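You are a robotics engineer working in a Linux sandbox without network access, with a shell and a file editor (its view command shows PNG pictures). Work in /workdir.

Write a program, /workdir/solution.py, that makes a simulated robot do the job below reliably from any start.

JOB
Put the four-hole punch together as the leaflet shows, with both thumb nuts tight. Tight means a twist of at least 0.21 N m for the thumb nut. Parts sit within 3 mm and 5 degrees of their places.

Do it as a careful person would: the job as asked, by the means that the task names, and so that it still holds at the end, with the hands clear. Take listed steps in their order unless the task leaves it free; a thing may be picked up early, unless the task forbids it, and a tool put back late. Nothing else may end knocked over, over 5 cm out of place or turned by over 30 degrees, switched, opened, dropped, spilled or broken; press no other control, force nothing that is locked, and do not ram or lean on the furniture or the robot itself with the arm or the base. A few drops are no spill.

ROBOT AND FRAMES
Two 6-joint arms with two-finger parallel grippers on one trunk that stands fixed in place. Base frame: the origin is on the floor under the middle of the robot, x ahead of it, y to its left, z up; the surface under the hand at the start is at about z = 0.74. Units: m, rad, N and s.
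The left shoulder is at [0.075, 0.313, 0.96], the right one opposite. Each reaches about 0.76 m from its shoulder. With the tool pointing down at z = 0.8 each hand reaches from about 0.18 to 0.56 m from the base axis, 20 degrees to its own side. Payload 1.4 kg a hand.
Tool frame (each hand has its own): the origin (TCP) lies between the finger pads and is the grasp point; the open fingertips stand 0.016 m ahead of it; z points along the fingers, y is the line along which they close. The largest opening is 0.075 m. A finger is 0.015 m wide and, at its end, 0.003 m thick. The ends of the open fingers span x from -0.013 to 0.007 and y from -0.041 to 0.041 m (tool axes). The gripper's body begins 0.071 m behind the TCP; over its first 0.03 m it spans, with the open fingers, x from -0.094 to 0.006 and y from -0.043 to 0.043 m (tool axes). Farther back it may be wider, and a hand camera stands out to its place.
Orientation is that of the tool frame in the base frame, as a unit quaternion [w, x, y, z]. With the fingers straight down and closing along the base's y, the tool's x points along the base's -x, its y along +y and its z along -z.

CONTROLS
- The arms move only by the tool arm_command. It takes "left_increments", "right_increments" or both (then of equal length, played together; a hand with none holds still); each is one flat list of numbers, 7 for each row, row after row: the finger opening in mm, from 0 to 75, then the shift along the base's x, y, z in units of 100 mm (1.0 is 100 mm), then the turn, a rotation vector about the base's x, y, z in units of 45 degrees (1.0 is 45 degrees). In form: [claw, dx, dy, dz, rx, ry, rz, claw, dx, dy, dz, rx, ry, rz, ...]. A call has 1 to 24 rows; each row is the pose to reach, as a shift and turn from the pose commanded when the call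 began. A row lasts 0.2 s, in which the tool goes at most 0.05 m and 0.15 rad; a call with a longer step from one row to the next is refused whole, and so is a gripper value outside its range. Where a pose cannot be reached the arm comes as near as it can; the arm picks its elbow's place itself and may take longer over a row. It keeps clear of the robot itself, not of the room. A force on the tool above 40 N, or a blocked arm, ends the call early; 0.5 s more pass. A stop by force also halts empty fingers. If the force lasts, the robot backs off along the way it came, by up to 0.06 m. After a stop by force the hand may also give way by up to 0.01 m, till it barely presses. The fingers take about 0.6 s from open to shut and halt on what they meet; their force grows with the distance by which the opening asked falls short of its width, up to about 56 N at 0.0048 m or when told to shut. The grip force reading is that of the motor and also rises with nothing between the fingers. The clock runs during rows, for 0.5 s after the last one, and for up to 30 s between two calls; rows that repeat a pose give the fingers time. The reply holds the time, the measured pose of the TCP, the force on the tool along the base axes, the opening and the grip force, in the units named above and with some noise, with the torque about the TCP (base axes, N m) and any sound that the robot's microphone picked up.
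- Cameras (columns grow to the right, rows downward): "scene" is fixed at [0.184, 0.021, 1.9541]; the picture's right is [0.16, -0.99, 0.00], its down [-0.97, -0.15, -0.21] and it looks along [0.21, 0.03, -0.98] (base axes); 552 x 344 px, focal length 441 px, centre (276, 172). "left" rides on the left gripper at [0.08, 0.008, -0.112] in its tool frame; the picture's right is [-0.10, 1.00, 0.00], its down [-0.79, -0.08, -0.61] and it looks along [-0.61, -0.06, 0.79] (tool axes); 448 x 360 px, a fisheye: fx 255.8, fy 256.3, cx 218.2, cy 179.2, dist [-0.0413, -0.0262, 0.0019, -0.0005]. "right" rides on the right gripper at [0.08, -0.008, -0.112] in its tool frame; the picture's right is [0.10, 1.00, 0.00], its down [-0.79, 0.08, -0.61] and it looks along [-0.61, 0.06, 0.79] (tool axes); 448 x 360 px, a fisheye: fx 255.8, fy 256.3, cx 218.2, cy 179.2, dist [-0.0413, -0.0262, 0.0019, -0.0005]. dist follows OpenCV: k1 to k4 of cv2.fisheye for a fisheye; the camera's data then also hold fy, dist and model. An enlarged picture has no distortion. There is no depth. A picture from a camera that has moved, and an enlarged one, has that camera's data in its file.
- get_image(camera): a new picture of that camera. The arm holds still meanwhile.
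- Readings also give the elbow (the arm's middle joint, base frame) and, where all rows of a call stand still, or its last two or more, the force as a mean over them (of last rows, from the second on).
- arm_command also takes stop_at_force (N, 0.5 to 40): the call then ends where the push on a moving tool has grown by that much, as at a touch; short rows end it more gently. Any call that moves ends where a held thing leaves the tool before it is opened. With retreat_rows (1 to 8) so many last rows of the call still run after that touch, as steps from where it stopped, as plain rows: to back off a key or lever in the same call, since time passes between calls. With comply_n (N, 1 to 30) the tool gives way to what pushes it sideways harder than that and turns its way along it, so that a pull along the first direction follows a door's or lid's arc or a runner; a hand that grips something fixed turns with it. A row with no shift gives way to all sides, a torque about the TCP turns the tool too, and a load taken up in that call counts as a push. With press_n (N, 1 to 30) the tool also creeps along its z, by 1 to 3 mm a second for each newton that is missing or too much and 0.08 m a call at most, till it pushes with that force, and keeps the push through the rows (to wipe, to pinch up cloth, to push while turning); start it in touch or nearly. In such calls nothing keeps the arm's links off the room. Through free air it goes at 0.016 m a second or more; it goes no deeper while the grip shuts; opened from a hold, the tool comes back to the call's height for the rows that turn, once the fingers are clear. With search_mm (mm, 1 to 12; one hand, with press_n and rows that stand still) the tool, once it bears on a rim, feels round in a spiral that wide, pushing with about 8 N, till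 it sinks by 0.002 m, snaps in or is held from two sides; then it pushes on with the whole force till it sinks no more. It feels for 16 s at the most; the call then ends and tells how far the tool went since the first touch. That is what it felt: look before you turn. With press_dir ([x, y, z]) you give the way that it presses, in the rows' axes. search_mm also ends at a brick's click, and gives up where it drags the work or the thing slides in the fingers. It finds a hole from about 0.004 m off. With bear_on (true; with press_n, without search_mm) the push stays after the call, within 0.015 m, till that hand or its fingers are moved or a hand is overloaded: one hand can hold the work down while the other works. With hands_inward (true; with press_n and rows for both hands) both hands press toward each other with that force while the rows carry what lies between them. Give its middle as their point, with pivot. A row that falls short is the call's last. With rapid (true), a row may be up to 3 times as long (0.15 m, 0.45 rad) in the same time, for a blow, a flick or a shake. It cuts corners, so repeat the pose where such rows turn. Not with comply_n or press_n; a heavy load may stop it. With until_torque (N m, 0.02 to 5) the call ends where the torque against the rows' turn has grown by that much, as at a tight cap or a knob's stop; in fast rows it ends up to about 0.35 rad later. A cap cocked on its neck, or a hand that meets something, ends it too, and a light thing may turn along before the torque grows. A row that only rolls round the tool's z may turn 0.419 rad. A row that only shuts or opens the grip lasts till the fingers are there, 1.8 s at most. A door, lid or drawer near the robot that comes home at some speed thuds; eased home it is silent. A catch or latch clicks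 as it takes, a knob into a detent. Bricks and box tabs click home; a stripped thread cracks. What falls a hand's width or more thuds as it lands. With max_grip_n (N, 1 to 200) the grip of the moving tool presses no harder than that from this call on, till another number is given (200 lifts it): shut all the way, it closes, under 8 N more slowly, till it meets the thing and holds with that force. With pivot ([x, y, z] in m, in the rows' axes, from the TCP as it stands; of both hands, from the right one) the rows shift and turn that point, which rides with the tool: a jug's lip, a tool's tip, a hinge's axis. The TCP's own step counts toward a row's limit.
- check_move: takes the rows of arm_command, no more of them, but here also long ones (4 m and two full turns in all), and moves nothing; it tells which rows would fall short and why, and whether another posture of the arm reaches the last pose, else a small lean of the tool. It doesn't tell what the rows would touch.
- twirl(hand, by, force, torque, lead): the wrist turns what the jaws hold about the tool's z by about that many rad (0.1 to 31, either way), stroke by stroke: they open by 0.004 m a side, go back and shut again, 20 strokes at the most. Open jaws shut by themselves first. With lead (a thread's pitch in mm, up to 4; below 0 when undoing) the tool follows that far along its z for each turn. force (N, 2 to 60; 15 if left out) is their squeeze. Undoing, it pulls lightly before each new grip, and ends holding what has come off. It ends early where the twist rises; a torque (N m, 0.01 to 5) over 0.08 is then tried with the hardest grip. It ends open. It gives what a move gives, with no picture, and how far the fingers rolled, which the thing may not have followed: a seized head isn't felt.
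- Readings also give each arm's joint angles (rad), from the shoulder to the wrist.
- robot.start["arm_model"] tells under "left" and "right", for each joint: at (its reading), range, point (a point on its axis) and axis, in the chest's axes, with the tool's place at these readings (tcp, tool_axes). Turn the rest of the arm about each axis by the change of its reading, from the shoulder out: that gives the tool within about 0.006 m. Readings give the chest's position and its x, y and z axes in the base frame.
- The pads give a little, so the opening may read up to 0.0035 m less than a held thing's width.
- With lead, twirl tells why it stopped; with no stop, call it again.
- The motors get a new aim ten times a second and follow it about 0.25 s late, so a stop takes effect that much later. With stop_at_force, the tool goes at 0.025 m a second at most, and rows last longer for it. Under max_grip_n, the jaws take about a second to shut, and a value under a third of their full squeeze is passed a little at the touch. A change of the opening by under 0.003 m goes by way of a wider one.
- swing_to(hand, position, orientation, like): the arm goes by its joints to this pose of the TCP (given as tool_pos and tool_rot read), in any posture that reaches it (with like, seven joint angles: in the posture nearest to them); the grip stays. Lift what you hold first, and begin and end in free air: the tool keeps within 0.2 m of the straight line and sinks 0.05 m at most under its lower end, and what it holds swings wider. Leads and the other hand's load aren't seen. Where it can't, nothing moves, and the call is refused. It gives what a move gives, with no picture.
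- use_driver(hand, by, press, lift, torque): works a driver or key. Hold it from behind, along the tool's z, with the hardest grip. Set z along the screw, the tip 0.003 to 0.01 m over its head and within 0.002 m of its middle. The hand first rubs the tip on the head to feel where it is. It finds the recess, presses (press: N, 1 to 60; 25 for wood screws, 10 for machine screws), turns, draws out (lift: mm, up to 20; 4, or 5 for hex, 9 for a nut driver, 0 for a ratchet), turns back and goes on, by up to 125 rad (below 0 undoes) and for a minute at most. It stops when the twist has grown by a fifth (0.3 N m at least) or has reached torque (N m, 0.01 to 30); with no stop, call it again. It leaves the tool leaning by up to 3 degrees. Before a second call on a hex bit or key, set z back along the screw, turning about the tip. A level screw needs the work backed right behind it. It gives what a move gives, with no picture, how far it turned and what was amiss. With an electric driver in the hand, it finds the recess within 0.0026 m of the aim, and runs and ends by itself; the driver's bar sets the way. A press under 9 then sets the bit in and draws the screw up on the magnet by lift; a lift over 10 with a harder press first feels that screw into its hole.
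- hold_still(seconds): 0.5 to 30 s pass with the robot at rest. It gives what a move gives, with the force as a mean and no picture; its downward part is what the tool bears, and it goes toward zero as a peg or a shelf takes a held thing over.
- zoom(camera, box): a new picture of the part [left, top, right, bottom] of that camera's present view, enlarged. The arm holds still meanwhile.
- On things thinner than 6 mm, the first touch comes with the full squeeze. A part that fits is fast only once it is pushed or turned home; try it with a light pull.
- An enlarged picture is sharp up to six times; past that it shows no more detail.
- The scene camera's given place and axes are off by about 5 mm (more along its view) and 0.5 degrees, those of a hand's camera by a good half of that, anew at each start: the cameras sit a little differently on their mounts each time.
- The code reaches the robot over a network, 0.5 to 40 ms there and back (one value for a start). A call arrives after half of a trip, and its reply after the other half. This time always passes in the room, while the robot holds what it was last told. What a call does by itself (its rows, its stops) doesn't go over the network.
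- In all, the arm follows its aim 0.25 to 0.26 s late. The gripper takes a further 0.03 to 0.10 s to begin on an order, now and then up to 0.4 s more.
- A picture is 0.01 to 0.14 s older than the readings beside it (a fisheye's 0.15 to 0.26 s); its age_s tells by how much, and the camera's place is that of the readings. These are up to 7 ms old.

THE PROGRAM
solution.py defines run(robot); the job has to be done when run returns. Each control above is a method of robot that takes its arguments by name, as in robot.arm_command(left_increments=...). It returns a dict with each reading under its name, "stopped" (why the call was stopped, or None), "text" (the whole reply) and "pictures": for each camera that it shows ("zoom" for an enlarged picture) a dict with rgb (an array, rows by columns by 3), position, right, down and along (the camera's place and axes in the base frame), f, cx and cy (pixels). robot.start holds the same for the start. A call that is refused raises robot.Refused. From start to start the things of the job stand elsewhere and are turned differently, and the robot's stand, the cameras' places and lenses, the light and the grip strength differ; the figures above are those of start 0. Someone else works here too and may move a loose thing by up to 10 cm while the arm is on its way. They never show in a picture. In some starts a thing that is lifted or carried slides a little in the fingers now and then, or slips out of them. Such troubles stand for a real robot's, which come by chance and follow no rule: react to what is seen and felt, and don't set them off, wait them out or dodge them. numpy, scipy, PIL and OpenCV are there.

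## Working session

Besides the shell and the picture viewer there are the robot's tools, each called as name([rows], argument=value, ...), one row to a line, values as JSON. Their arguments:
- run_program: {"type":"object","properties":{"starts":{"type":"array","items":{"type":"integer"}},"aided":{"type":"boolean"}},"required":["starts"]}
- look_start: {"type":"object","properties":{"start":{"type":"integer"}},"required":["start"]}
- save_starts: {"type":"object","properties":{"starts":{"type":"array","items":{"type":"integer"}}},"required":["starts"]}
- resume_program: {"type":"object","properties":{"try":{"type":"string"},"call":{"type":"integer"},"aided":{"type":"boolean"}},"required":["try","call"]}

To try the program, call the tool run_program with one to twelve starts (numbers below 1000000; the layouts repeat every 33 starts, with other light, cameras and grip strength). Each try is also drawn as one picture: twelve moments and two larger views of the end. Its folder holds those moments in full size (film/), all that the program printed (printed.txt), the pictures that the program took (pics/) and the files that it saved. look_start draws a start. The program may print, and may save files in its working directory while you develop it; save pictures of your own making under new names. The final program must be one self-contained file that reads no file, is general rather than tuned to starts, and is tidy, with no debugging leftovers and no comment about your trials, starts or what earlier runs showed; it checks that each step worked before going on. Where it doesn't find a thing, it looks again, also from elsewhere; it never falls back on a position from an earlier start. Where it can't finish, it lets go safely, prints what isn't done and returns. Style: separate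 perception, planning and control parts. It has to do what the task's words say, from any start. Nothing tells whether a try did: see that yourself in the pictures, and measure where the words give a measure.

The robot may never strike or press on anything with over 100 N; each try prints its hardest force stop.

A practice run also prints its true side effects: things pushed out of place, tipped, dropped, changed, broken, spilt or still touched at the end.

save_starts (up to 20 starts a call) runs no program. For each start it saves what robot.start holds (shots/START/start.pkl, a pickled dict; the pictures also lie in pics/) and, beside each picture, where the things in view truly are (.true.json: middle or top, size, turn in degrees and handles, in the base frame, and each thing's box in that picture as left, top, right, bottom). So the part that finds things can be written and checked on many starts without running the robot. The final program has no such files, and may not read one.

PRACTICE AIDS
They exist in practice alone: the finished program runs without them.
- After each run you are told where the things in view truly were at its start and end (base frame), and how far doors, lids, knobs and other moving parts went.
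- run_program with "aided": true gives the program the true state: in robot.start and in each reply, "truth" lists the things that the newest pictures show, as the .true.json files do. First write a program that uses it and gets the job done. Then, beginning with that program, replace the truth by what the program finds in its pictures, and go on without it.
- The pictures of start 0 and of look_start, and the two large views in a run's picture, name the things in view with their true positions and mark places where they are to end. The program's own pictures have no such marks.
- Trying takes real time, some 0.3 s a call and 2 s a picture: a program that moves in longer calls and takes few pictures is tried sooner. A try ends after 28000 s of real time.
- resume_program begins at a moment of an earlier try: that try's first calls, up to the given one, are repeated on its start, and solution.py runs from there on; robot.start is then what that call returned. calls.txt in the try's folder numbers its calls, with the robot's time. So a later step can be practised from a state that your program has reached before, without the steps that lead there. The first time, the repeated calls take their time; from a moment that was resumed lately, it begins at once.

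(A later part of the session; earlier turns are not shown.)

```bash
cd /workdir && cat src/c_vision.py
```

```text
from b_shapes import *  #DBG


# =============================================================================
# Perception: pictures, colours and edges
# =============================================================================

def paint_hull(image, pixels, value):
    cv2.fillConvexPoly(image, cv2.convexHull(np.round(pixels * 8).astype(np.int32)), value, shift=3)


class View:
    """An enlarged picture, with its camera's pose, the table's colour in it and the pieces of the hand."""

    DIRECTIONS = 8

    def __init__(self, picture, camera, table=None, hand=()):
        self.rgb = np.asarray(picture["rgb"])
        self.focal = float(picture["f"])
        self.centre = np.array([picture["cx"], picture["cy"]]) - 0.5
        self.camera = camera
        self.table = table
        self.hand = hand
        self._edge_maps = {}

    @property
    def eye(self):
        return self.camera[:3, 3]

    def local(self, points):
        return (np.asarray(points) - self.eye) @ self.camera[:3, :3]

    def project(self, points):
        local = self.local(points)
        return self.centre + self.focal * local[..., :2] / np.maximum(local[..., 2:], 5 * MM)

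    def rays(self, pixels):
        slopes = (np.asarray(pixels, float) - self.centre) / self.focal
        return unit(np.concatenate([slopes, np.ones_like(slopes[..., :1])], -1) @ self.camera[:3, :3].T)

    def ground(self, pixels, height):
        """Where the pixels' rays meet the level plane at that height."""
        rays = self.rays(pixels)
        return self.eye + rays * ((height - self.eye[2]) / np.minimum(rays[..., 2:], -1e-3))

    def pixel_size(self, point):
        return max(self.local(point)[2], 0.02) / self.focal

    def may_hide(self, thing, points):
        """Whether a thing overlaps the points' part of the picture at all."""
        own, theirs = self.project(carry(thing.place, thing.shape.corners)), self.project(points)
        return (own.min(0) < theirs.max(0) + 5).all() and (own.max(0) > theirs.min(0) - 5).all()

    def silhouette(self, pieces, margin=0):
        """A mask of convex pieces, grown by the margin in pixels."""
        mask = np.zeros(self.rgb.shape[:2], np.uint8)
        for corners in pieces:
            if self.local(corners)[:, 2].max() > 5 * MM:
                paint_hull(mask, self.project(corners), 1)
        size = 2 * int(round(margin)) + 1
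        return cv2.dilate(mask, np.ones((size, size), np.uint8)) > 0

    @cached_property
    def masked(self):
        return self.silhouette(self.hand, 2 + 0.006 * self.focal)

    def shows(self, pixels):
        """Which pixels lie inside the picture and not on the hand."""
        height, width = self.rgb.shape[:2]
        inside = (pixels > 2).all(-1) & (pixels < [width - 3, height - 3]).all(-1)
        return inside & ~self.at(self.masked, pixels)

    def at(self, image, pixels):
        """The values of a picture-sized array at the nearest pixels."""
        columns = np.clip(pixels[..., 0] + 0.5, 0, image.shape[1] - 1).astype(int)
        rows = np.clip(pixels[..., 1] + 0.5, 0, image.shape[0] - 1).astype(int)
        return image[rows, columns]

    @cached_property
    def materials(self):
        """The material at each pixel, judged by its colour against the table's."""
        tone = np.log((cv2.GaussianBlur(self.rgb, (0, 0), 0.8).astype(np.float32) + 6) / np.float32(self.table + 6))
        tone = cv2.transform(tone, np.float32([[1, 0, -1], [1, -1, 0], [1 / 3, 1 / 3, 1 / 3]]))
        samples = tone[::6, ::6].reshape(-1, 3)
        bare = (np.abs(samples) < [0.15, 0.1, 0.6]).all(1)
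        if bare.mean() > 0.2:
            tone -= np.median(samples[bare], 0)
        warm, red, light = cv2.split(tone)
        materials = np.full(warm.shape, BARE, np.uint8)
        materials[(warm < -0.12) | (light > 0.45)] = STEEL
        materials[(light < -0.8) & (warm < 0.12)] = BLACK
        materials[(warm < -0.38) & (red < -0.15) & (light < -0.25)] = BLUE
        materials[(warm > 0.25) & (red > 0.11)] = WOOD
        materials[(warm > 0.22) & (red < 0.33 * warm)] = YELLOW
        materials[(red > 0.45) & (red > 0.7 * warm)] = RED
        materials[self.masked] = HIDDEN
        return materials

    def unexplained(self, things):
        """The materials, with those that known things account for hidden."""
        materials = self.materials.copy()
        for thing in things:
            if thing.kind.materials == (WOOD,):
                continue
            margin = min(2.5 * MM / self.pixel_size(thing.middle), 10) + 1
            covered = self.silhouette(thing.pieces, margin)
            own = np.isin(np.arange(8), thing.kind.materials + (BARE,))
            materials[covered] = np.where(own, HIDDEN, np.arange(8))[materials[covered]]
        return materials

    @cached_property
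    def smooth(self):
        return cv2.GaussianBlur(np.sqrt(self.rgb.astype(np.float32) / 255), (0, 0), 0.8)

    @cached_property
    def _gradient(self):
        """The strength of the edge at each pixel, and twice its direction as a unit vector."""
        gx = cv2.Sobel(self.smooth, cv2.CV_32F, 1, 0, scale=1 / 8)
        gy = cv2.Sobel(self.smooth, cv2.CV_32F, 0, 1, scale=1 / 8)
        add = np.ones((1, 3), np.float32)
        cosine, sine = cv2.transform(gx * gx - gy * gy, add), cv2.transform(2 * gx * gy, add)
        square = cv2.magnitude(cosine, sine) + 1e-12
        return np.sqrt(square), cosine / square, sine / square

    @cached_property
    def faint(self):
        """The strength of an edge that just stands out from the grain."""
        return max(0.008, 2.5 * float(np.median(self._gradient[0][::4, ::4])))

    def edge_maps(self, scale):
        """For each direction, a map (shrunk by the scale) of how near such an edge lies."""
        if scale not in self._edge_maps:
            strength, cosine, sine = self._gradient
            clear = strength ** 2 / (strength ** 2 + (2 * self.faint) ** 2)
            maps = []
            for angle in np.arange(self.DIRECTIONS) * 2 * np.pi / self.DIRECTIONS:
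                agree = np.maximum(cosine * float(np.cos(angle)) + sine * float(np.sin(angle)), 0)
                pooled = cv2.dilate(clear * agree ** 3, np.ones((scale, scale), np.uint8),
                                    anchor=(0, 0))[::scale, ::scale]
                maps.append(cv2.GaussianBlur(pooled, (3, 3), 0.7))
            self._edge_maps[scale] = np.array(maps)
        return self._edge_maps[scale]

    def nearest_edges(self, pixels, normals, reach):
        """The offset along each normal to the most likely edge, and that edge's strength."""
        steps = np.arange(-np.ceil(reach) - 2, np.ceil(reach) + 3)
        lines = (pixels[:, None] + normals[:, None] * steps[:, None]).astype(np.float32)
        profile = cv2.remap(self.smooth, lines[..., 0], lines[..., 1], cv2.INTER_LINEAR,
                            borderMode=cv2.BORDER_REPLICATE)
        slope = np.sqrt(np.square(profile[:, 2:] - profile[:, :-2]).sum(2)) / 2
        before, here, after = slope[:, :-2], slope[:, 1:-1], slope[:, 2:]
        merit = np.sqrt(here) * np.exp(-0.5 * (steps[2:-2] / reach) ** 2) * (here >= before) * (here >= after)
        index = np.arange(len(pixels)), merit.argmax(1)
        before, here, after = before[index], here[index], after[index]
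        offsets = steps[2:-2][index[1]] + 0.5 * (before - after) / np.minimum(before - 2 * here + after, -1e-9)
        _, cosine, sine = self._gradient
        found = pixels + normals * offsets[:, None]
        agree = (self.at(cosine, found) * (normals[:, 0] ** 2 - normals[:, 1] ** 2)
                 + self.at(sine, found) * 2 * normals[:, 0] * normals[:, 1])
        return offsets, here * (merit[index] > 0) * (agree > 0.5)


@dataclass
class Trace:
    """The points of a shape's edges that one view can show."""

    view: View
    points: np.ndarray
    pixels: np.ndarray
    normals: np.ndarray
    lengths: np.ndarray

    @classmethod
    def of(cls, view, shape, place, others=()):
        points, steps = shape.edges(carry(inverse(place), view.eye))
        points, steps = carry(place, points), steps @ place[:3, :3].T
        keep = view.shows(view.project(points)) & (view.local(points)[:, 2] > 0.02)
        points, steps = points[keep], steps[keep]
        for other in others:
            if len(points) and view.may_hide(other, points):
                keep = ~other.hides(points, view.eye)
                points, steps = points[keep], steps[keep]
        along = view.project(points + steps / 2) - view.project(points - steps / 2)
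        return cls(view, points, view.project(points), unit(along)[:, ::-1] * [-1, 1],
                   np.linalg.norm(along, axis=1))

    def gradient(self):
        """How far each point moves along its normal, in pixels, for a shift in space."""
        local = self.view.local(self.points)
        slope = (self.normals * local[:, :2]).sum(1) / local[:, 2]
        return (np.c_[self.normals, -slope] * self.view.focal / local[:, 2:]) @ self.view.camera[:3, :3].T


@dataclass
class Fit:
    """A pose found from edges, how well they fix it, and the share of them that was there."""

    place: np.ndarray
    information: np.ndarray
    share: float
    length: float


def edge_scores(views, shape, place, twists, step, others=()):
    """How well the pictures' edges agree with the shape at each of many nearby poses."""
    total, weight = np.zeros(len(twists)), 1e-9
    moves = twisted(place, twists) @ inverse(place)
    for view in views:
        trace = Trace.of(view, shape, place, others)
        if not len(trace.points):
            continue
        pick = slice(None, None, 1 + len(trace.points) // 250)
        scale = int(np.clip(np.ceil(step / view.pixel_size(trace.points.mean(0))), 2, 12))
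        maps = view.edge_maps(scale)
        angles = np.arctan2(trace.normals[pick, 1], trace.normals[pick, 0])
        bins = np.round(angles / np.pi * view.DIRECTIONS).astype(int) % view.DIRECTIONS
        pixels = view.project(trace.points[pick] @ moves[:, :3, :3].transpose(0, 2, 1) + moves[:, None, :3, 3])
        cells = np.clip((pixels + 0.5) / scale, 0, np.array(maps.shape[:0:-1]) - 1).astype(int)
        total += maps[bins, cells[..., 1], cells[..., 0]] @ trace.lengths[pick] * pick.step
        weight += trace.lengths[pick].sum() * pick.step
    return total / weight


def refine(views, shape, place, spread, reach, others=(), expected=None):
    """Fit a shape's pose to the edges that lie within reach of it.

    The spread holds the standard deviations, in turn and shift, of the pose around the expected one.
    """
    expected = place if expected is None else expected
    prior = np.diag(1 / np.asarray(spread, float) ** 2)
    fit = Fit(place, np.zeros((6, 6)), 0.0, 0.0)
    for part in (1, 0.6, 0.35, 0.2, 0):
        rows = []
        for view in views:
            trace = Trace.of(view, shape, fit.place, others)
            if len(trace.points):
                size = view.pixel_size(trace.points.mean(0))
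                span = max(2.0, part * reach / size)
                offsets, strengths = view.nearest_edges(trace.pixels, trace.normals, span)
                gradient = trace.gradient()
                trust = np.clip(strengths / view.faint - 0.7, 0, 2) / 2
                rows.append(np.c_[np.cross(trace.points - fit.place[:3, 3], gradient), gradient, offsets,
                                  trust, trace.lengths, np.full(len(trust), span), np.full(len(trust), size)])
        if not rows:
            break
        rows = np.vstack(rows)
        jacobian, (offsets, trust, lengths, spans, sizes) = rows[:, :6], rows[:, 6:].T
        pull = prior @ twist_between(fit.place, expected)
        twist = np.zeros(6)
        for softness in (1.0, 0.5, 0.3, 0.25, 0.25):
            errors = offsets - jacobian @ twist
            weights = trust * lengths / 8 / (1 + (errors / np.maximum(0.7, softness * spans)) ** 2)
            information = jacobian.T @ (jacobian * weights[:, None])
            twist = np.linalg.solve(information + prior, jacobian.T @ (weights * offsets) + pull)
        found = (trust > 0.15) & (np.abs(errors) < np.maximum(1.2, 0.35 * MM / sizes))
        fit = Fit(twisted(fit.place, twist), information, lengths @ found / lengths.sum(), lengths @ sizes)
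    return fit


def locate(views, shape, place, spread, reach, others=(), swing=0.0):
    """Find a shape that lies, level, within reach of a pose and turned by no more than the swing."""
    while reach > 2.5 * MM:
        step = reach / 5
        shifts = np.arange(-5, 6) * step
        count = int(np.ceil(swing * 0.12 / step))
        twists = grid([0], [0], np.linspace(-swing, swing, 2 * count + 1), shifts, shifts, [0])
        scores = edge_scores(views, shape, place, twists, step, others)
        scores *= 1 - 0.03 * np.sum(twists[:, 3:] ** 2, 1) / reach ** 2
        place = twisted(place, twists[scores.argmax()])
        reach, swing = 1.1 * step, swing / max(count, 1)
    return refine(views, shape, place, spread, max(reach, 2 * MM), others)


def table_colour(views):
    """The colour of the table: the commonest light one over its middle."""
    spots = grid(np.linspace(0.28, 0.66, 40), np.linspace(-0.55, 0.55, 100), [TABLE])
    colours = []
    for view in views:
        pixels = view.project(spots)
        colours.append(view.at(view.rgb, pixels[view.shows(pixels)]).astype(float))
    colours = np.vstack(colours)
    brightness = colours.sum(1)
    return np.median(colours[brightness >= np.percentile(brightness, 50)], 0)
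```

```bash
cd /workdir && cat src/d_calib.py src/g_arm.py
```

```text
from c_vision import *  #DBG


# =============================================================================
# Perception: where the hands truly are
# =============================================================================

class ArmModel:
    """Maps the tool pose that an arm reads to the true one, and back.

    The errors are six joint offsets, the sag of the three pitch joints with reach,
    a shift of the whole arm, and a small twist of the tool.  The mount is the pose
    of the hand's camera in the tool frame, and table the table's colour in its pictures.
    """

    USUAL = np.r_[[0] * 6, 0.024, 0.012, 0.012, [0] * 9]
    SPREAD = np.r_[0.008, 0.012, 0.012, 0.07, 0.035, 0.045, [0.012] * 3, [0.03] * 3, [0.006] * 3, [0.0015] * 3]

    def __init__(self, kinematics, mount):
        self.kinematics = kinematics
        self.mount = mount
        self.errors = self.USUAL.copy()
        self.table = None

    def miss_in_middle(self, errors):
        """How far off the position reads in the middle of the arm's range, where it is nearly true."""
        middle = pose(FINGERS_DOWN, [0.42, 0.6 * self.kinematics.shoulder[1], 0.85])
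        return self.from_posture(self.kinematics.backward(middle), errors)[..., :3, 3] - middle[:3, 3]

    def _offsets(self, posture, errors):
        pitch = posture[..., 1:4].sum(-1) + self.kinematics.bend
        wrist = 0.15 * np.sin(pitch)
        elbow = wrist + self.kinematics.fore * np.sin(posture[..., 1] + posture[..., 2])
        shoulder = elbow + self.kinematics.upper * np.sin(posture[..., 1])
        levers = np.stack([0 * wrist, shoulder - 0.45, elbow - 0.3, wrist - 0.04, 0 * wrist, 0 * wrist], -1)
        return errors[..., :6] + levers * errors[..., 5:11]

    @staticmethod
    def _tool_twist(errors):
        return pose(turn(errors[..., 12:15]), errors[..., 15:18])

    def from_posture(self, posture, errors=None):
        errors = self.errors if errors is None else errors
        tool = self.kinematics.forward(posture + self._offsets(posture, errors))
        return shift(errors[..., 9:12]) @ tool @ self._tool_twist(errors)

    def true(self, read):
        return self.from_posture(self.kinematics.backward(read))

    def posture(self, true):
        """The posture to command for a true tool pose."""
        bent = self.kinematics.backward(shift(-self.errors[9:12]) @ true @ inverse(self._tool_twist(self.errors)))
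        posture = bent - self._offsets(bent - self.errors[:6], self.errors)
        posture[..., 2] = np.where(bent[..., 2] > 0, posture[..., 2], -1.0)
        return posture

    def read(self, true):
        return self.kinematics.forward(self.posture(true))


@dataclass
class Shot:
    """Enlarged pictures taken by a hand's camera in one posture."""

    model: ArmModel
    posture: np.ndarray
    opening: float
    pictures: list

    @property
    def tool(self):
        return self.model.from_posture(self.posture)

    def views(self):
        """The pictures, placed by the arm's model as it now stands."""
        tool = self.tool
        hand = [carry(tool, piece) for piece in Gripper.finger_pieces(self.opening) + Gripper.BODY.pieces[:1]]
        return [View(picture, tool @ self.model.mount, self.model.table, hand) for picture in self.pictures]


def views_of(shots):
    return (view for shot in shots for view in shot.views())


def fit_mount(shot):
    """Correct the camera's mount by where it sees the fingers; False if they were not seen."""
    views = [View(picture, shot.model.mount) for picture in shot.pictures]
    fit = locate(views, Gripper.finger_outline(shot.opening), pose(), [0.004] * 3 + [0.004] * 3, 14 * MM)
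    log('mount', twist_between(pose(), fit.place) * 1e3, '%.2f' % fit.share)  #DBG
    if fit.share > 0.6:
        shot.model.mount = inverse(fit.place) @ shot.model.mount
    return fit.share > 0.6


@dataclass
class Sighting:
    """The pose of a bar in a hand's camera, with the weights of its six errors."""

    model: ArmModel
    posture: np.ndarray
    thing: Thing
    seen: np.ndarray
    weights: np.ndarray

    @classmethod
    def of(cls, model, posture, thing, camera, fit):
        lever = np.cross(np.eye(3), fit.place[:3, 3] - camera[:3, 3])
        spread = np.block([[np.eye(3), np.zeros((3, 3))], [lever.T, np.eye(3)]]) * np.repeat([0.003, 0.0008], 3)
        information = np.linalg.solve(np.eye(6) + fit.information @ spread @ spread.T, fit.information)
        values, vectors = np.linalg.eigh((information + information.T) / 2)
        weights = (vectors * np.sqrt(np.maximum(values, 0))).T @ np.kron(np.eye(2), camera[:3, :3])
        return cls(model, posture, thing, inverse(camera) @ fit.place, weights)


def calibrate(models, sightings):
    """Adjust the arms' errors and the bars' places until they agree with all sightings.

    Returns how far off each sighting remains, in standard deviations.
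    """
    things = list({id(s.thing): s.thing for s in sightings}.values())
    size = len(ArmModel.SPREAD)
    scale = np.r_[np.tile(ArmModel.SPREAD, len(models)), np.tile([0.2, 0.2, 1.0], len(things))]
    values = np.r_[np.concatenate([model.errors for model in models]),
                   np.concatenate([[*thing.place[:2, 3], yaw_of(thing.place)] for thing in things])]
    centre = np.r_[np.tile(ArmModel.USUAL, len(models)), values[size * len(models):]]
    which = np.array([[thing is s.thing for thing in things].index(True) for s in sightings])
    postures, seen, weights = (np.array([getattr(s, key) for s in sightings])
                               for key in ("posture", "seen", "weights"))

    def misfits(batch):
        cameras = np.zeros((len(batch), len(sightings), 4, 4))
        priors = [(batch - centre) / scale]
        for index, model in enumerate(models):
            errors = batch[:, index * size:(index + 1) * size]
            own = np.array([s.model is model for s in sightings])
            if own.any():
                cameras[:, own] = model.from_posture(postures[own], errors[:, None]) @ model.mount
            priors.append(model.miss_in_middle(errors) / (7 * MM))
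        places = batch[:, size * len(models):].reshape(len(batch), -1, 3)[:, which]
        twists = twist_between(seen, inverse(cameras) @ on_table(*np.moveaxis(places, -1, 0)))
        return (weights @ twists[..., None])[..., 0], np.hstack(priors)

    nudges = 1e-5 * np.vstack([np.zeros(len(scale)), np.diag(scale)])
    for tolerance in (100, 10, 4, 3):
        errors, priors = misfits(values + nudges)
        off = np.linalg.norm(errors[0], axis=1)
        rows = np.hstack([(errors / np.hypot(1, off / tolerance)[:, None]).reshape(len(nudges), -1), priors])
        jacobian = (rows[1:] - rows[0]).T / 1e-5
        values = values - scale * np.linalg.solve(jacobian.T @ jacobian, jacobian.T @ rows[0])
    for index, model in enumerate(models):
        model.errors = values[index * size:(index + 1) * size]
    for thing, place in zip(things, values[size * len(models):].reshape(-1, 3)):
        thing.place = on_table(*place)
    return off
from e_scene import *  #DBG


# =============================================================================
# Control: one arm
# =============================================================================

OPEN = 75 * MM


def picture_pose(picture):
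    """The pose of a picture's camera as the robot gives it."""
    left, _, right = np.linalg.svd(np.array([picture["right"], picture["down"], picture["along"]], float).T)
    return pose(left @ right, picture["position"])


class Arm:
    """Moves one arm by true poses, and takes pictures with its camera."""

    ROW_SHIFT, ROW_TURN, ROWS = 45 * MM, 0.13, 24
    DITHER = np.array([0.6, 0.7, -0.8, 1.0, 0.8, 0.8])

    def __init__(self, robot, side):
        self.robot, self.side = robot, side
        self.reply = robot.start
        self.lens = robot.start["pictures"][side]
        self.kinematics = Kinematics(robot.start["arm_model"][side], robot.start["chest position"])
        self.given_mount = inverse(self.read) @ picture_pose(self.lens)
        self.model = ArmModel(self.kinematics, self.given_mount)
        self.aim = self.read
        self.grip = OPEN

    def reading(self, name):
        return self.reply[f"{self.side}_{name}"]

    @property
    def read(self):
        rotation = Rotation.from_quat(self.reading("tool_rot"), scalar_first=True)
        return pose(rotation.as_matrix(), self.reading("tool_pos"))

    @property
    def tool(self):
        return self.model.true(self.read)

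    @property
    def goal(self):
        """The true pose that the arm was last sent to."""
        return self.model.true(self.aim)

    @property
    def opening(self):
        return self.reading("gripper_width")

    # -- moving ---------------------------------------------------------------

    def play(self, aims, grip=None, **options):
        """Run rows through poses given as the arm reads them; False if the arm was stopped."""
        self.grip = self.grip if grip is None else grip
        for first in range(0, len(aims), self.ROWS):
            chunk = np.asarray(aims[first:first + self.ROWS])
            twists = twist_between(self.aim, chunk)
            rows = np.c_[np.full(len(chunk), self.grip / MM), twists[:, 3:] * 10, twists[:, :3] * 4 / np.pi]
            self.reply = self.robot.arm_command(**{f"{self.side}_increments": rows.ravel().tolist()}, **options)
            if self.reply["stopped"]:
                log('stopped', self.side, self.reply["stopped"])  #DBG
                self.aim = self.read
                return False
            self.aim = chunk[-1]
        return True

    def swing(self, goal):
        """Go by the joints to a true pose; this also tells the robot afresh where the aim is."""
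        posture = self.model.posture(goal)
        self.aim = self.kinematics.forward(posture)
        quaternion = Rotation.from_matrix(self.aim[:3, :3]).as_quat(scalar_first=True)
        self.reply = self.robot.swing_to(hand=self.side, position=self.aim[:3, 3].tolist(),
                                         orientation=quaternion.tolist(),
                                         like=self.kinematics.readings(posture).tolist())

    def paced(self, path, speed):
        """Rows along a dense path of read poses that start and end gently."""
        path = np.concatenate([self.aim[None], path])
        twists = twist_between(path[:-1], path[1:])
        step = min(self.ROW_SHIFT, 0.2 * speed)
        cost = np.maximum(np.linalg.norm(twists[:, 3:], axis=1) / step,
                          np.linalg.norm(twists[:, :3], axis=1) / self.ROW_TURN)
        way = np.r_[0, np.cumsum(cost + 1e-9)]
        pace = np.ones(int(np.ceil(way[-1])) + 1)
        pace[[0, -1]] = 0.5
        marks = np.cumsum(pace) / pace.sum() * way[-1]
        index = np.clip(np.searchsorted(way, marks) - 1, 0, len(twists) - 1)
        part = (marks - way[index]) / (way[index + 1] - way[index])
        return twisted(path[index], twists[index] * part[:, None])

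    def dither(self, goal):
        """Rows that rock every joint ever less about its aim, so that friction leaves it there."""
        sizes = 0.015 * np.repeat((-1.0) ** np.arange(8) * np.linspace(1, 0.25, 8), 2)
        return self.kinematics.forward(self.model.posture(goal) + np.r_[sizes, 0][:, None] * self.DITHER)

    def follow(self, path, speed=0.15, grip=None, settle=False, **options):
        """Move along a dense path of true poses."""
        rows = self.paced(self.model.read(path), speed)
        if settle:
            rows = np.concatenate([rows, self.dither(path[-1])])
        return self.play(rows, grip, **options)

    def glide(self, goal, speed=0.08, grip=None, settle=False, **options):
        """Move straight to a true pose."""
        start = self.goal
        path = twisted(start, np.linspace(0, 1, 21)[1:, None] * twist_between(start, goal))
        return self.follow(path, speed, grip, settle, **options)

    def set_grip(self, grip, **options):
        return self.play([self.aim], grip, **options)

    # -- looking --------------------------------------------------------------

    def zoom(self, box):
        return self.robot.zoom(camera=self.side, box=[float(edge) for edge in box])["pictures"]["zoom"]

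    def shoot(self, boxes):
        pictures = [self.zoom(box) for box in boxes]
        read = picture_pose(pictures[-1]) @ inverse(self.given_mount)
        return Shot(self.model, self.kinematics.backward(read), self.opening, pictures)

    def box_around(self, point, width):
        """The square of the fisheye picture that takes in so wide a field around a point."""
        x, y, z = carry(inverse(self.tool @ self.model.mount), point)
        angle = min(np.arctan2(np.hypot(x, y), z), 1.2)
        bent = angle * np.polyval(np.r_[self.lens["dist"][::-1], 1], angle ** 2)
        middle = np.array([self.lens["cx"], self.lens["cy"]]) + self.lens["f"] * bent * unit(np.array([x, y]))
        size = np.array(np.shape(self.lens["rgb"])[1::-1])
        half = np.clip(self.lens["f"] * np.arctan2(width / 2, np.linalg.norm([x, y, z])), 38, 140)
        middle = np.clip(middle, half, size - half)
        return np.r_[middle - half, middle + half]

    def look(self, point, width):
        return self.shoot([self.box_around(point, width)]).views()
```

```bash
cd /workdir && cat src/e_scene.py
```

```text
from d_calib import *  #DBG


# =============================================================================
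# Perception: finding the things on the table
# =============================================================================

class Chart:
    """A grid over the table, seen from above: rows run along x, columns along y."""

    CORNER, SIZE = np.array([0.10, -0.80]), np.array([0.76, 1.60])

    def __init__(self, cell):
        self.cell = cell
        self.shape = tuple(np.round(self.SIZE / cell).astype(int))

    def point(self, index):
        """The x and y of a cell given by its flat index."""
        return self.CORNER + np.stack(np.unravel_index(index, self.shape), -1) * self.cell

    def pixels(self, points):
        return ((np.asarray(points)[..., :2] - self.CORNER) / self.cell)[..., ::-1]

    def disc(self, radius):
        steps = np.arange(-int(radius / self.cell), int(radius / self.cell) + 1) * self.cell
        return (np.hypot(*np.meshgrid(steps, steps)) <= radius).astype(np.uint8)

    def votes(self, sheets, height):
        """How many pictures show each material in each cell of the level plane at that height."""
        plane = np.array([[0, self.cell, self.CORNER[0]], [self.cell, 0, self.CORNER[1]],
                          [0, 0, TABLE + height], [0, 0, 1]])
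        one_vote = np.eye(8, dtype=np.uint8).view(np.uint64)[:, 0]
        total = np.zeros(self.shape, np.uint64)
        for sheet in sheets:
            warp = sheet.lens @ inverse(sheet.shot.tool @ sheet.shot.model.mount)[:3] @ plane
            total += one_vote[cv2.warpPerspective(sheet.materials, warp, self.shape[::-1],
                                                  flags=cv2.WARP_INVERSE_MAP | cv2.INTER_NEAREST)]
        return total.view(np.uint8).reshape(self.shape + (8,)).astype(np.float32)

    def shares(self, sheets, height, doubt=0.01):
        """The share of the pictures that show each material, less where there are few."""
        votes = self.votes(sheets, height)
        return votes / (votes[..., BARE:].sum(2, keepdims=True) + doubt)

    def match(self, share, box, yaws):
        """The level pose at which a rectangle is best filled by a share, and best stands out."""
        steps = np.arange(-0.21, 0.2101, self.cell)
        best = (-np.inf, None)
        for yaw in yaws:
            local = grid(steps, steps) @ about(2, yaw)[:2, :2]
            outside = (np.abs(local - box[:2].mean(1)) - np.diff(box[:2])[:, 0] / 2).max(1)
            inner, rim = outside < 0, (outside >= 0) & (outside < 14 * MM)
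            kernel = np.float32(inner / inner.sum() - 0.7 * rim / rim.sum()).reshape(len(steps), -1)
            response = cv2.filter2D(share, -1, kernel, borderType=cv2.BORDER_REPLICATE)
            if response.max() > best[0]:
                best = (response.max(), on_table(*self.point(response.argmax()), yaw))
        return best


@dataclass
class Sheet:
    """The materials in one picture, less those that known things account for."""

    shot: Shot
    lens: np.ndarray
    materials: np.ndarray


def sheets_of(shots, known=()):
    return [Sheet(shot, np.array([[view.focal, 0, view.centre[0]], [0, view.focal, view.centre[1]], [0, 0, 1]]),
                  view.unexplained(known)) for shot in shots for view in shot.views()]


def align_wrist(model, shots):
    """Find the wrist's offsets roughly: those at which the pictures agree best on the coloured things."""
    chart, sheets = Chart(7 * MM), sheets_of(shots)

    def agreement(offsets):
        model.errors = model.USUAL.copy()
        model.errors[3:6] = offsets
        model.errors[9:12] -= model.miss_in_middle(model.errors)
        votes = chart.votes(sheets, 12 * MM)
        coloured = votes[..., BLUE:STEEL]
        return (coloured * (coloured - 1)).sum() / (1 + ((votes[..., BARE:].sum(2) - 1) * coloured.sum(2)).sum())

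    best = np.zeros(3)
    for joint, step, count in ((0, 0.03, 7), (1, 0.02, 5), (2, 0.02, 5), (0, 0.012, 3), (1, 0.01, 2), (2, 0.01, 2)):
        best = max(best + np.outer(np.arange(-count, count + 1) * step, np.eye(3)[joint]), key=agreement)
    agreement(best)


def spot_large(shots, kind, known):
    """A rough place for a bar or a rack by its colour; None if there is no such patch."""
    chart, box = Chart(6 * MM), kind.shape.boxes[0]
    share = chart.shares(sheets_of(shots, known), 0.7 * box[2, 1], 0.3)[..., kind.materials[0]]
    for thing in known:
        if thing.kind.materials[0] == kind.materials[0]:
            share = np.ascontiguousarray(share)
            paint_hull(share, chart.pixels(thing.pieces[0]), 0)
    score, place = chart.match(np.ascontiguousarray(share), box, np.radians(np.arange(-90, 90, 3)))
    log('spot', kind.name, '%.2f' % score, place[:2, 3] * 1e3, '%.0f' % np.degrees(yaw_of(place)))  #DBG
    return Thing(kind, place) if score > 0.3 else None


def end_for_end(thing):
    """The pose of a bar turned round within its own outline."""
    middle = shift(thing.shape.middle)
    return thing.place @ middle @ pose(about(2, np.pi)) @ inverse(middle)


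def sight(shots, things, reach, swing=0.0):
    """Find bars and racks by their edges in each shot that shows enough of them."""
    sightings = []
    for shot in shots:
        views = shot.views()
        for thing in things:
            others = [other for other in things if other is not thing]
            if sum(Trace.of(view, thing.shape, thing.place, others).lengths.sum() for view in views) > 350:
                fit = locate(views, thing.shape, thing.place, [0.02] * 3 + [reach] * 3, reach, others, swing)
                if fit.share > 0.45:
                    sightings.append(Sighting.of(shot.model, shot.posture, thing, views[0].camera, fit))
    return sightings


def best_reading(shots, choices, others=()):
    """Of several things that fill one outline, the one whose holes the pictures show."""
    scores = np.zeros(len(choices))
    nudges = grid([0], [0], [0], *[[-1.5 * MM, 0, 1.5 * MM]] * 2, [0])
    for view in views_of(shots):
        for index, thing in enumerate(choices):
            holes = Shape(rims=thing.shape.rims / MM)
            length = Trace.of(view, holes, thing.place, others).lengths.sum()
            if length > 20:
                scores[index] += length * (edge_scores([view], holes, thing.place, nudges, MM, others).max() - 0.3)
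    log('reading', [t.kind.name for t in choices], scores)  #DBG
    return choices[scores.argmax()]


def find_leaflet(shots, known):
    """Find the leaflet by the red bars in its lowest row of pictures, then by its lines."""
    chart = Chart(6 * MM)
    share = np.ascontiguousarray(chart.shares(sheets_of(shots, known), 47 * MM, 0.5)[..., RED])
    score, place = chart.match(share, np.array([[16, 38], [-177, 85]]) * MM, np.radians(np.arange(-30, 31, 3)))
    views = best_views(shots, carry(place, [0.04, 0, 0.07]), 5, known)
    fit = locate(views, LEAFLET.shape, place @ LEAFLET_LEAN, [1e-4, 1e-4, 0.03, 0.02, 0.02, 1e-5], 70 * MM, known, 0.15)
    log('leaflet %.2f %.2f' % (score, fit.share), place[:2, 3] * 1e3, fit.place[:2, 3] * 1e3, '%.0f' % np.degrees(yaw_of(fit.place)))  #DBG
    return Thing(LEAFLET, fit.place) if fit.share > 0.35 else None


def best_views(shots, point, count, others=()):
    """The views that show a point in the most detail."""
    around = point + grid(*[[-8 * MM, 8 * MM]] * 2, [0])
    ranked = []
    for view in views_of(shots):
        if view.local(point)[2] > 0.05 and view.shows(view.project(around)).all():
            hidden = np.any([other.hides(around, view.eye) for other in others] + [np.zeros(4, bool)], 0)
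            size = np.linalg.norm(point - view.eye) / view.focal
            ranked.append((size * (1 + 2 * hidden.mean()), len(ranked), view))
    return [view for _, _, view in sorted(ranked)[:count]]


# -- small parts ----------------------------------------------------------------

# For each piece of a small part, how much each material at a pixel speaks for it.
LOOKS_STEEL = np.array([0, -0.15, 0, -0.5, -0.5, -0.4, 1, 0.1])
LOOKS_BLACK = np.array([0, -1, 0.4, -1, -1, -1, 0.4, 1])
LOOKS_BRASS = np.array([0, -1, -1, 1, -1, -0.3, -0.7, -0.3])
LOOKS_WIRE = np.array([0, -0.3, -0.5, 1, -0.5, 0, -0.3, 0])
LOOKS = {DIE: (LOOKS_STEEL, LOOKS_STEEL), COLLAR: (LOOKS_BLACK,), NUT: (LOOKS_BRASS, LOOKS_BRASS),
         SPRING: (LOOKS_WIRE,), PIN: (0.3 * LOOKS_STEEL, LOOKS_BLACK)}


def axes_of(kind):
    """Directions in which the axis of a small part can point when it isn't upright."""
    tilts = (25, 55, 90, 105, 140, 180) if kind is PIN else (25, 55, 90) if kind.reversible else (30, 90, 180)
    axes = []
    for tilt in np.radians(tilts):
        count = max(1, round((16 if kind is PIN else 10) * np.sin(tilt)))
        axes += [about(2, yaw) @ about(1, tilt) @ UP for yaw in np.arange(count) * 2 * np.pi / count]
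    return axes


@dataclass
class Guess:
    """A small part that may be there; the evidence is in square millimetres for each view."""

    thing: Thing
    evidence: float
    colour: float
    edges: float = 0.0

    @property
    def convincing(self):
        least_colour, least_edges = {DIE: (0.12, 0.45), SPRING: (0.2, 0.0)}.get(self.thing.kind, (0.3, 0.35))
        return self.colour > least_colour and self.edges > least_edges


class Inspection:
    """Weighs what a few views show at one spot against the known kinds of small part."""

    def __init__(self, views, others):
        self.views, self.others = views, others
        self.materials = [view.unexplained(others) for view in views]

    def colours(self, thing, shifts):
        """The evidence of the colours for a thing at each shift, and the most that it could be."""
        total, most = np.zeros(len(shifts)), 1e-9
        for view, materials in zip(self.views, self.materials):
            step = 1.5 * MM / view.pixel_size(thing.middle)
            corner = view.project(thing.middle) - 32 * step
            canvas = np.zeros((65, 65), np.uint8)
            pieces = thing.pieces
            for index in np.argsort([-np.linalg.norm(piece.mean(0) - view.eye) for piece in pieces]):
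                paint_hull(canvas, (view.project(pieces[index]) - corner) / step, int(index) + 1)
            rows, columns = np.nonzero(cv2.erode(canvas, np.ones((2, 2), np.uint8)))
            looks = np.array(LOOKS[thing.kind])[canvas[rows, columns] - 1]
            moves = view.project(thing.middle + shifts) - view.project(thing.middle)
            pixels = corner + (np.c_[columns, rows] - 0.5) * step + moves[:, None]
            seen = np.where((pixels > 0).all(2) & (pixels < materials.shape[::-1]).all(2),
                            view.at(materials, pixels), HIDDEN)
            total += looks[np.arange(len(rows)), seen].sum(1)
            most += looks.max(1).sum()
        return total * 1.5 ** 2 / len(self.views), most * 1.5 ** 2 / len(self.views)

    def search(self, thing, shifts):
        """The best of some shifts for a thing that stays above the table."""
        lowest = min(piece[:, 2].min() for piece in thing.pieces) + shifts[:, 2] - TABLE
        evidence, most = self.colours(thing, shifts)
        twists = np.c_[0 * shifts, shifts]
        edges = edge_scores(self.views, thing.shape, thing.place, twists, 1.5 * MM, self.others)
        score = evidence + self.outline_weight(thing.kind) * (edges - 0.5) - 1e6 * (lowest < -1.5 * MM)
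        best = (score - 1500 * np.maximum(lowest, 0)).argmax()
        return Guess(Thing(thing.kind, shift(shifts[best]) @ thing.place), score[best], evidence[best] / most)

    @staticmethod
    def outline_weight(kind):
        return {DIE: 400, COLLAR: 400, NUT: 500, SPRING: 100, PIN: 500}[kind]

    def polish(self, guess, tilt):
        """Fit a guess to the edges; the tilt is how freely its axis may turn."""
        thing = guess.thing
        fit = refine(self.views, thing.shape, thing.place, [tilt] * 3 + [0.002, 0.002, 0.001], 2 * MM, self.others)
        thing = Thing(thing.kind, fit.place)
        evidence, most = self.colours(thing, np.zeros((1, 3)))
        edges = edge_scores(self.views, thing.shape, thing.place, np.zeros((1, 6)), MM, self.others)[0]
        score = evidence[0] + self.outline_weight(thing.kind) * (edges - 0.5)
        return Guess(thing, score, evidence[0] / most, edges)

    def with_axis(self, kind, axis, point):
        """The best guess for a part whose bulk lies near a point."""
        x, y, bottom, top, _ = kind.shape.cylinders[-1]
        place = pose(rotation_onto(UP, axis), point) @ shift([0, 0, -(bottom + top) / 2])
        place = raised(place, max(0, TABLE - carry(place, kind.shape.corners)[:, 2].min()))
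        steps = np.arange(-3, 4) * 2.2 * MM
        return self.search(Thing(kind, place), grid(steps, steps, np.arange(-4, 3) * 3 * MM))

    def identify(self, point, kinds):
        """The most likely small part near a point; None if nothing fits."""
        guesses = [self.polish(self.with_axis(kind, UP, point), 0.01) for kind in kinds]
        best = max(guesses, key=lambda guess: guess.evidence)
        tipped = [self.with_axis(kind, axis, point) for kind in kinds for axis in axes_of(kind)
                  if axis[2] < -0.99 or best.edges < 0.75 or best.colour < 0.3]
        for guess in sorted(tipped, key=lambda guess: -guess.evidence)[:5]:
            for _ in range(2):
                guess = self.polish(guess, 0.2 if guess.thing.tilt < 3 else 0.01)
            guess.evidence -= 15
            guesses.append(guess)
        best = max(guesses, key=lambda guess: guess.evidence)
        self.ranking = sorted(guesses, key=lambda guess: -guess.evidence)  #DBG
        return best if best.convincing else None


def blobs(shots, known):
    """Points where the pictures agree on a small patch that nothing known accounts for.

    Each comes with the kinds of part that have its colour, the clearest first.
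    """
    chart, sheets, found = Chart(3 * MM), sheets_of(shots, known), []
    heights = np.array([6, 12, 17, 23, 31, 43, 50]) * MM
    palettes = (([STEEL], (DIE, COLLAR)), ([BLACK], (COLLAR, PIN, DIE)), ([YELLOW], (NUT, SPRING)))
    core, ring = chart.disc(6.5 * MM), chart.disc(27 * MM) - np.pad(chart.disc(18 * MM), 3)
    kernel = np.float32(np.pad(core, 7) / core.sum() - ring / ring.sum())
    layers = [chart.shares(sheets, height, 1.0) for height in heights]
    for materials, kinds in palettes:
        stack = np.array([cv2.filter2D(layer[..., materials].sum(2), -1, kernel) for layer in layers])
        response = stack.max(0)
        for index in np.flatnonzero((response > 0.2) & (response == cv2.dilate(response, chart.disc(12 * MM)))):
            height = heights[stack.reshape(len(heights), -1)[:, index].argmax()]
            found.append((response.flat[index], np.r_[chart.point(index), TABLE + height], kinds))
    return [(point, kinds, s) for s, point, kinds in sorted(found, key=lambda blob: -blob[0])]


def find_small_parts(shots, known):
    """The small parts that the shots show besides the known things."""
    parts = []
    for point, kinds, strength in blobs(shots, known):
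        if any(part.hides(point[None], point + MM * UP, 5 * MM)[0] for part in parts):
            continue
        views = best_views(shots, point, 4, known + parts)
        inspection = Inspection(views, known + parts)
        guess = inspection.identify(point, kinds) if len(views) > 1 else None
        if len(views) > 1: log('blob %.2f' % strength, (point - TABLE * UP) * 1e3, len(views), 'OK' if guess else '--', ' | '.join('%s t%.0f %.0f c%.2f e%.2f' % (g.thing.kind.name, np.degrees(g.thing.tilt), g.evidence, g.colour, g.edges) for g in inspection.ranking[:3]))  #DBG
        if guess:
            parts.append(guess.thing)
    return parts
```

```bash
cd /workdir && cat exp/survey.py dev/dbg.py dev/lib.py; cat dev/sol.py 2>/dev/null | head -20; cat dev/boot2.py | head -60
```

```text
TILES=[(30,30,230,230),(206,30,406,230)]
def run(robot):
    robot=Spy(robot); arms=[Arm(robot,s) for s in('left','right')]; D=dict(start=robot.start,shots=[],fingers=[])
    def park(a): sg=np.sign(a.kinematics.shoulder[1]); a.swing(pose(tool_rotation(1.45*sg,0),[0.1,0.6*sg,1.0]))
    for a in arms: park(a)
    for a in arms:
        sg=np.sign(a.kinematics.shoulder[1]); S=a.kinematics.shoulder
        for i,(az,r,z,yaw,pitch) in enumerate([(0.9,.24,.9,-1.2,.2),(.7,.24,.94,-.6,.1),(.5,.4,.94,-1.2,-.1),(.5,.48,.9,-1.2,.3),(.3,.52,.94,-.6,.5),(.3,.48,.94,1.2,.5),(.3,.36,.94,.9,.1),(-.2,.36,.9,1.2,.2),(-.2,.52,.94,.3,.5),(-.2,.44,.94,-1.2,.1),(-.5,.48,.94,-.9,.4),(-.8,.32,.98,.9,-.1)]):
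            T=pose(tool_rotation(sg*(az+yaw),pitch),[S[0]+r*np.cos(az),S[1]+sg*r*np.sin(az),z])
            a.swing(T); a.reply=robot.hold_still(seconds=.5); pics=[];tr=[]
            for b in TILES: pics.append(a.zoom(b)); tr.append(robot.truth)
            D['shots'].append((a.side,a.read,a.opening,pics,tr))
            if i in(1,6):
                a.set_grip(.055); a.reply=robot.hold_still(seconds=.5); D['fingers'].append((a.side,a.read,a.opening,[a.zoom(a.box_around(carry(a.tool,[0,0,0]),.09))]))
                a.set_grip(OPEN)
        park(a)
    dump('survey',D)
import os, pickle, time
cv2.setNumThreads(1)
np.set_printoptions(precision=1, suppress=True, linewidth=200)
DBG = dict(n=0, robot=None, t=0.0, dir='.')
def log(*a):
    with open(DBG['dir'] + '/log.txt', 'a') as f: print('%5.0f %4.0f %4d' % (DBG['t'], time.process_time(), DBG.get('calls', 0)), *a, file=f)
def overlay(view, items=(), text=''):
    im = view.rgb.copy()
    edge = cv2.morphologyEx(view.masked.astype(np.uint8), cv2.MORPH_GRADIENT, np.ones((2, 2), np.uint8)) > 0
    im[edge] = (0, 160, 255)
    for k, t in enumerate(items):
        for u in Trace.of(view, t.shape, t.place, [o for o in items if o is not t]).pixels:
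            cv2.circle(im, (int(u[0] * 8), int(u[1] * 8)), 5, [(255, 0, 255), (0, 255, 0), (0, 255, 255)][k % 3], -1, shift=3)
    cv2.putText(im, text, (3, 14), 0, 0.45, (255, 0, 0), 1)
    return im
def show(tag, views, items=(), text=''):
    DBG['n'] += 1
    os.makedirs(DBG['dir'] + '/dbg', exist_ok=True)
    ims = [overlay(v, items, text) for v in views]; h = max(i.shape[0] for i in ims)
    cv2.imwrite(DBG['dir'] + '/dbg/%04d_%s.jpg' % (DBG['n'], tag), np.hstack([np.pad(i, ((0, h - i.shape[0]), (0, 0), (0, 0))) for i in ims])[:, :, ::-1], [cv2.IMWRITE_JPEG_QUALITY, 85])
    return DBG['n']
def dump(name, obj):
    os.makedirs(DBG['dir'] + '/dbg', exist_ok=True)
    pickle.dump(obj, open(DBG['dir'] + '/dbg/' + name + '.pkl', 'wb'))
class Spy:
    def __init__(s, robot): s.r = robot; s.start = robot.start; s.Refused = robot.Refused; s.truth = robot.start.get('truth'); DBG['calls'] = 0
    def __getattr__(s, k):
        def f(**kw):
            DBG['calls'] += 1
            r = getattr(s.r, k)(**kw); DBG['t'] = r.get('time', DBG['t']); s.truth = r.get('truth', s.truth); s.last = r
            extra = [l for l in r.get('text', '').split('\n') if k not in ('zoom', 'get_image') and not l.startswith(('left', 'right', 'time', 'chest')) and l.strip()]
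            if extra: log('  reply', k, extra)
            return r
        return f
import sys,glob,re,types
def load(upto='y'):
    src=[f for f in sorted(glob.glob('/workdir/src/[a-y]_*.py')) if f.split('/')[-1][0]<=upto]
    m=types.ModuleType('sol'); sys.modules['sol']=m
    for i,f in enumerate(src):
        exec(compile(re.sub(r'(?m)^from [a-z]_\w+ import.*$','',open(f).read()),f,'exec'),m.__dict__)
        if i==0: exec(compile(open('/workdir/dev/dbg.py').read(),'dbg','exec'),m.__dict__)
    m.DBG['dir']='/tmp/w'; import os; os.makedirs('/tmp/w',exist_ok=True)
    return m
load()
from boot import *
class Th:
    def __init__(s,name,shape,place): s.name,s.shape,s.place=name,shape,place
def sight(shots,things,reach,swing,tag=None):
    out=[]
    for sh in shots:
        V=sh.views(); items=[]
        for t in things:
            others=[(o.shape,o.place) for o in things if o is not t]
            tr=[Trace.of(v,t.shape,t.place,others) for v in V]
            if sum(x.lengths.sum() for x in tr)<250: continue
            f=locate(V,t.shape,t.place,[.02]*3+[reach]*3,reach,others,swing)
            if f.share>0.4: out.append(Sighting.of(sh.model,sh.posture,t,V[0].camera,f)); out[-1].f=f; out[-1].sh=sh
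            items.append((t.shape,f.place))
        if tag: show(tag,V,items)
    return out
def pipeline(s,run='013',verbose=True):
    t0=time.time(); D,arms,shots,T=load(s,run); items=[]; tables={}
    for side,a in arms.items():
        tables[side]=table=table_colour([v for x in shots[side] for v in x.views()]); w,sc,it=rough(a.model,shots[side],table); items+=it
    m=Mosaic(0.005); c=counts(m,items,0.012).astype(np.float32); n=c[...,1:].sum(2)+1e-3; things=[]
    for name,k,shape in(('punch base',2,BASE),('paper bed',3,BED),('press bar',4,HANDLE),('guide bar',6,GUIDE)):
        box=shape.boxes[0]; b=findbar(m,c[...,k]/n,*np.diff(box)[:2,0]); things.append(Th(name,shape,on_table(*b[1:])@shift([0,-box[1].mean(),0])))
    allshots=shots['left']+shots['right']; models=[a.model for a in arms.values()]
    S=sight(allshots,things,.018,.04); off=calibrate(models,S)
    if verbose: print(s,'r1',len(S),np.percentile(off,[50,80,100]),'%.1fs'%(time.time()-t0),end=' ')
    for t in things[:2]:
        mid=shift([0,t.shape.boxes[0][1].mean(),0]); alt=t.place@mid@pose(about(2,np.pi))@inverse(mid); sc=np.zeros(2)
        for x in S:
            if x.thing is t:
                V=x.sh.views(); own=V[0].camera@x.seen
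                sc+=[edge_scores(V,t.shape,p,np.zeros((1,6)),.001)[0] for p in(own,own@inverse(t.place)@alt)]
        if verbose: print('flip %.2f'%(sc[1]/sc[0]),end=' ')
        if sc[1]>sc[0]: t.place=alt
    S=sight(allshots,things,.005,0); off=calibrate(models,S)
    if verbose:
        print('r2',len(S),np.percentile(off,[50,80,100]),'share %.2f'%np.mean([x.f.share for x in S]),'%.1fs'%(time.time()-t0))
        for t in things:
            tt=[x for x in T if x['name']==t.name]
            if tt: print('     ',t.name,(carry(t.place,[0,t.shape.boxes[0][1].mean(),0])[:2]-tt[0]['centre'][:2])*1e3,'%.1f'%np.degrees(wrap(yaw_of(t.place)-np.radians(tt[0]['yaw']))),end='')
        print()
        for a in arms.values(): print('     ',a.model.errors*1e3)
    return D,arms,shots,T,things,tables,S
if __name__=='__main__':
    for s in map(int,sys.argv[1:]):
        D,arms,shots,T,things,tables,S=pipeline(s)
        pickle.dump(({k:a.model.errors for k,a in arms.items()},{t.name:t.place for t in things},tables),open(f'/tmp/w/cal{s}.pkl','wb'))
```

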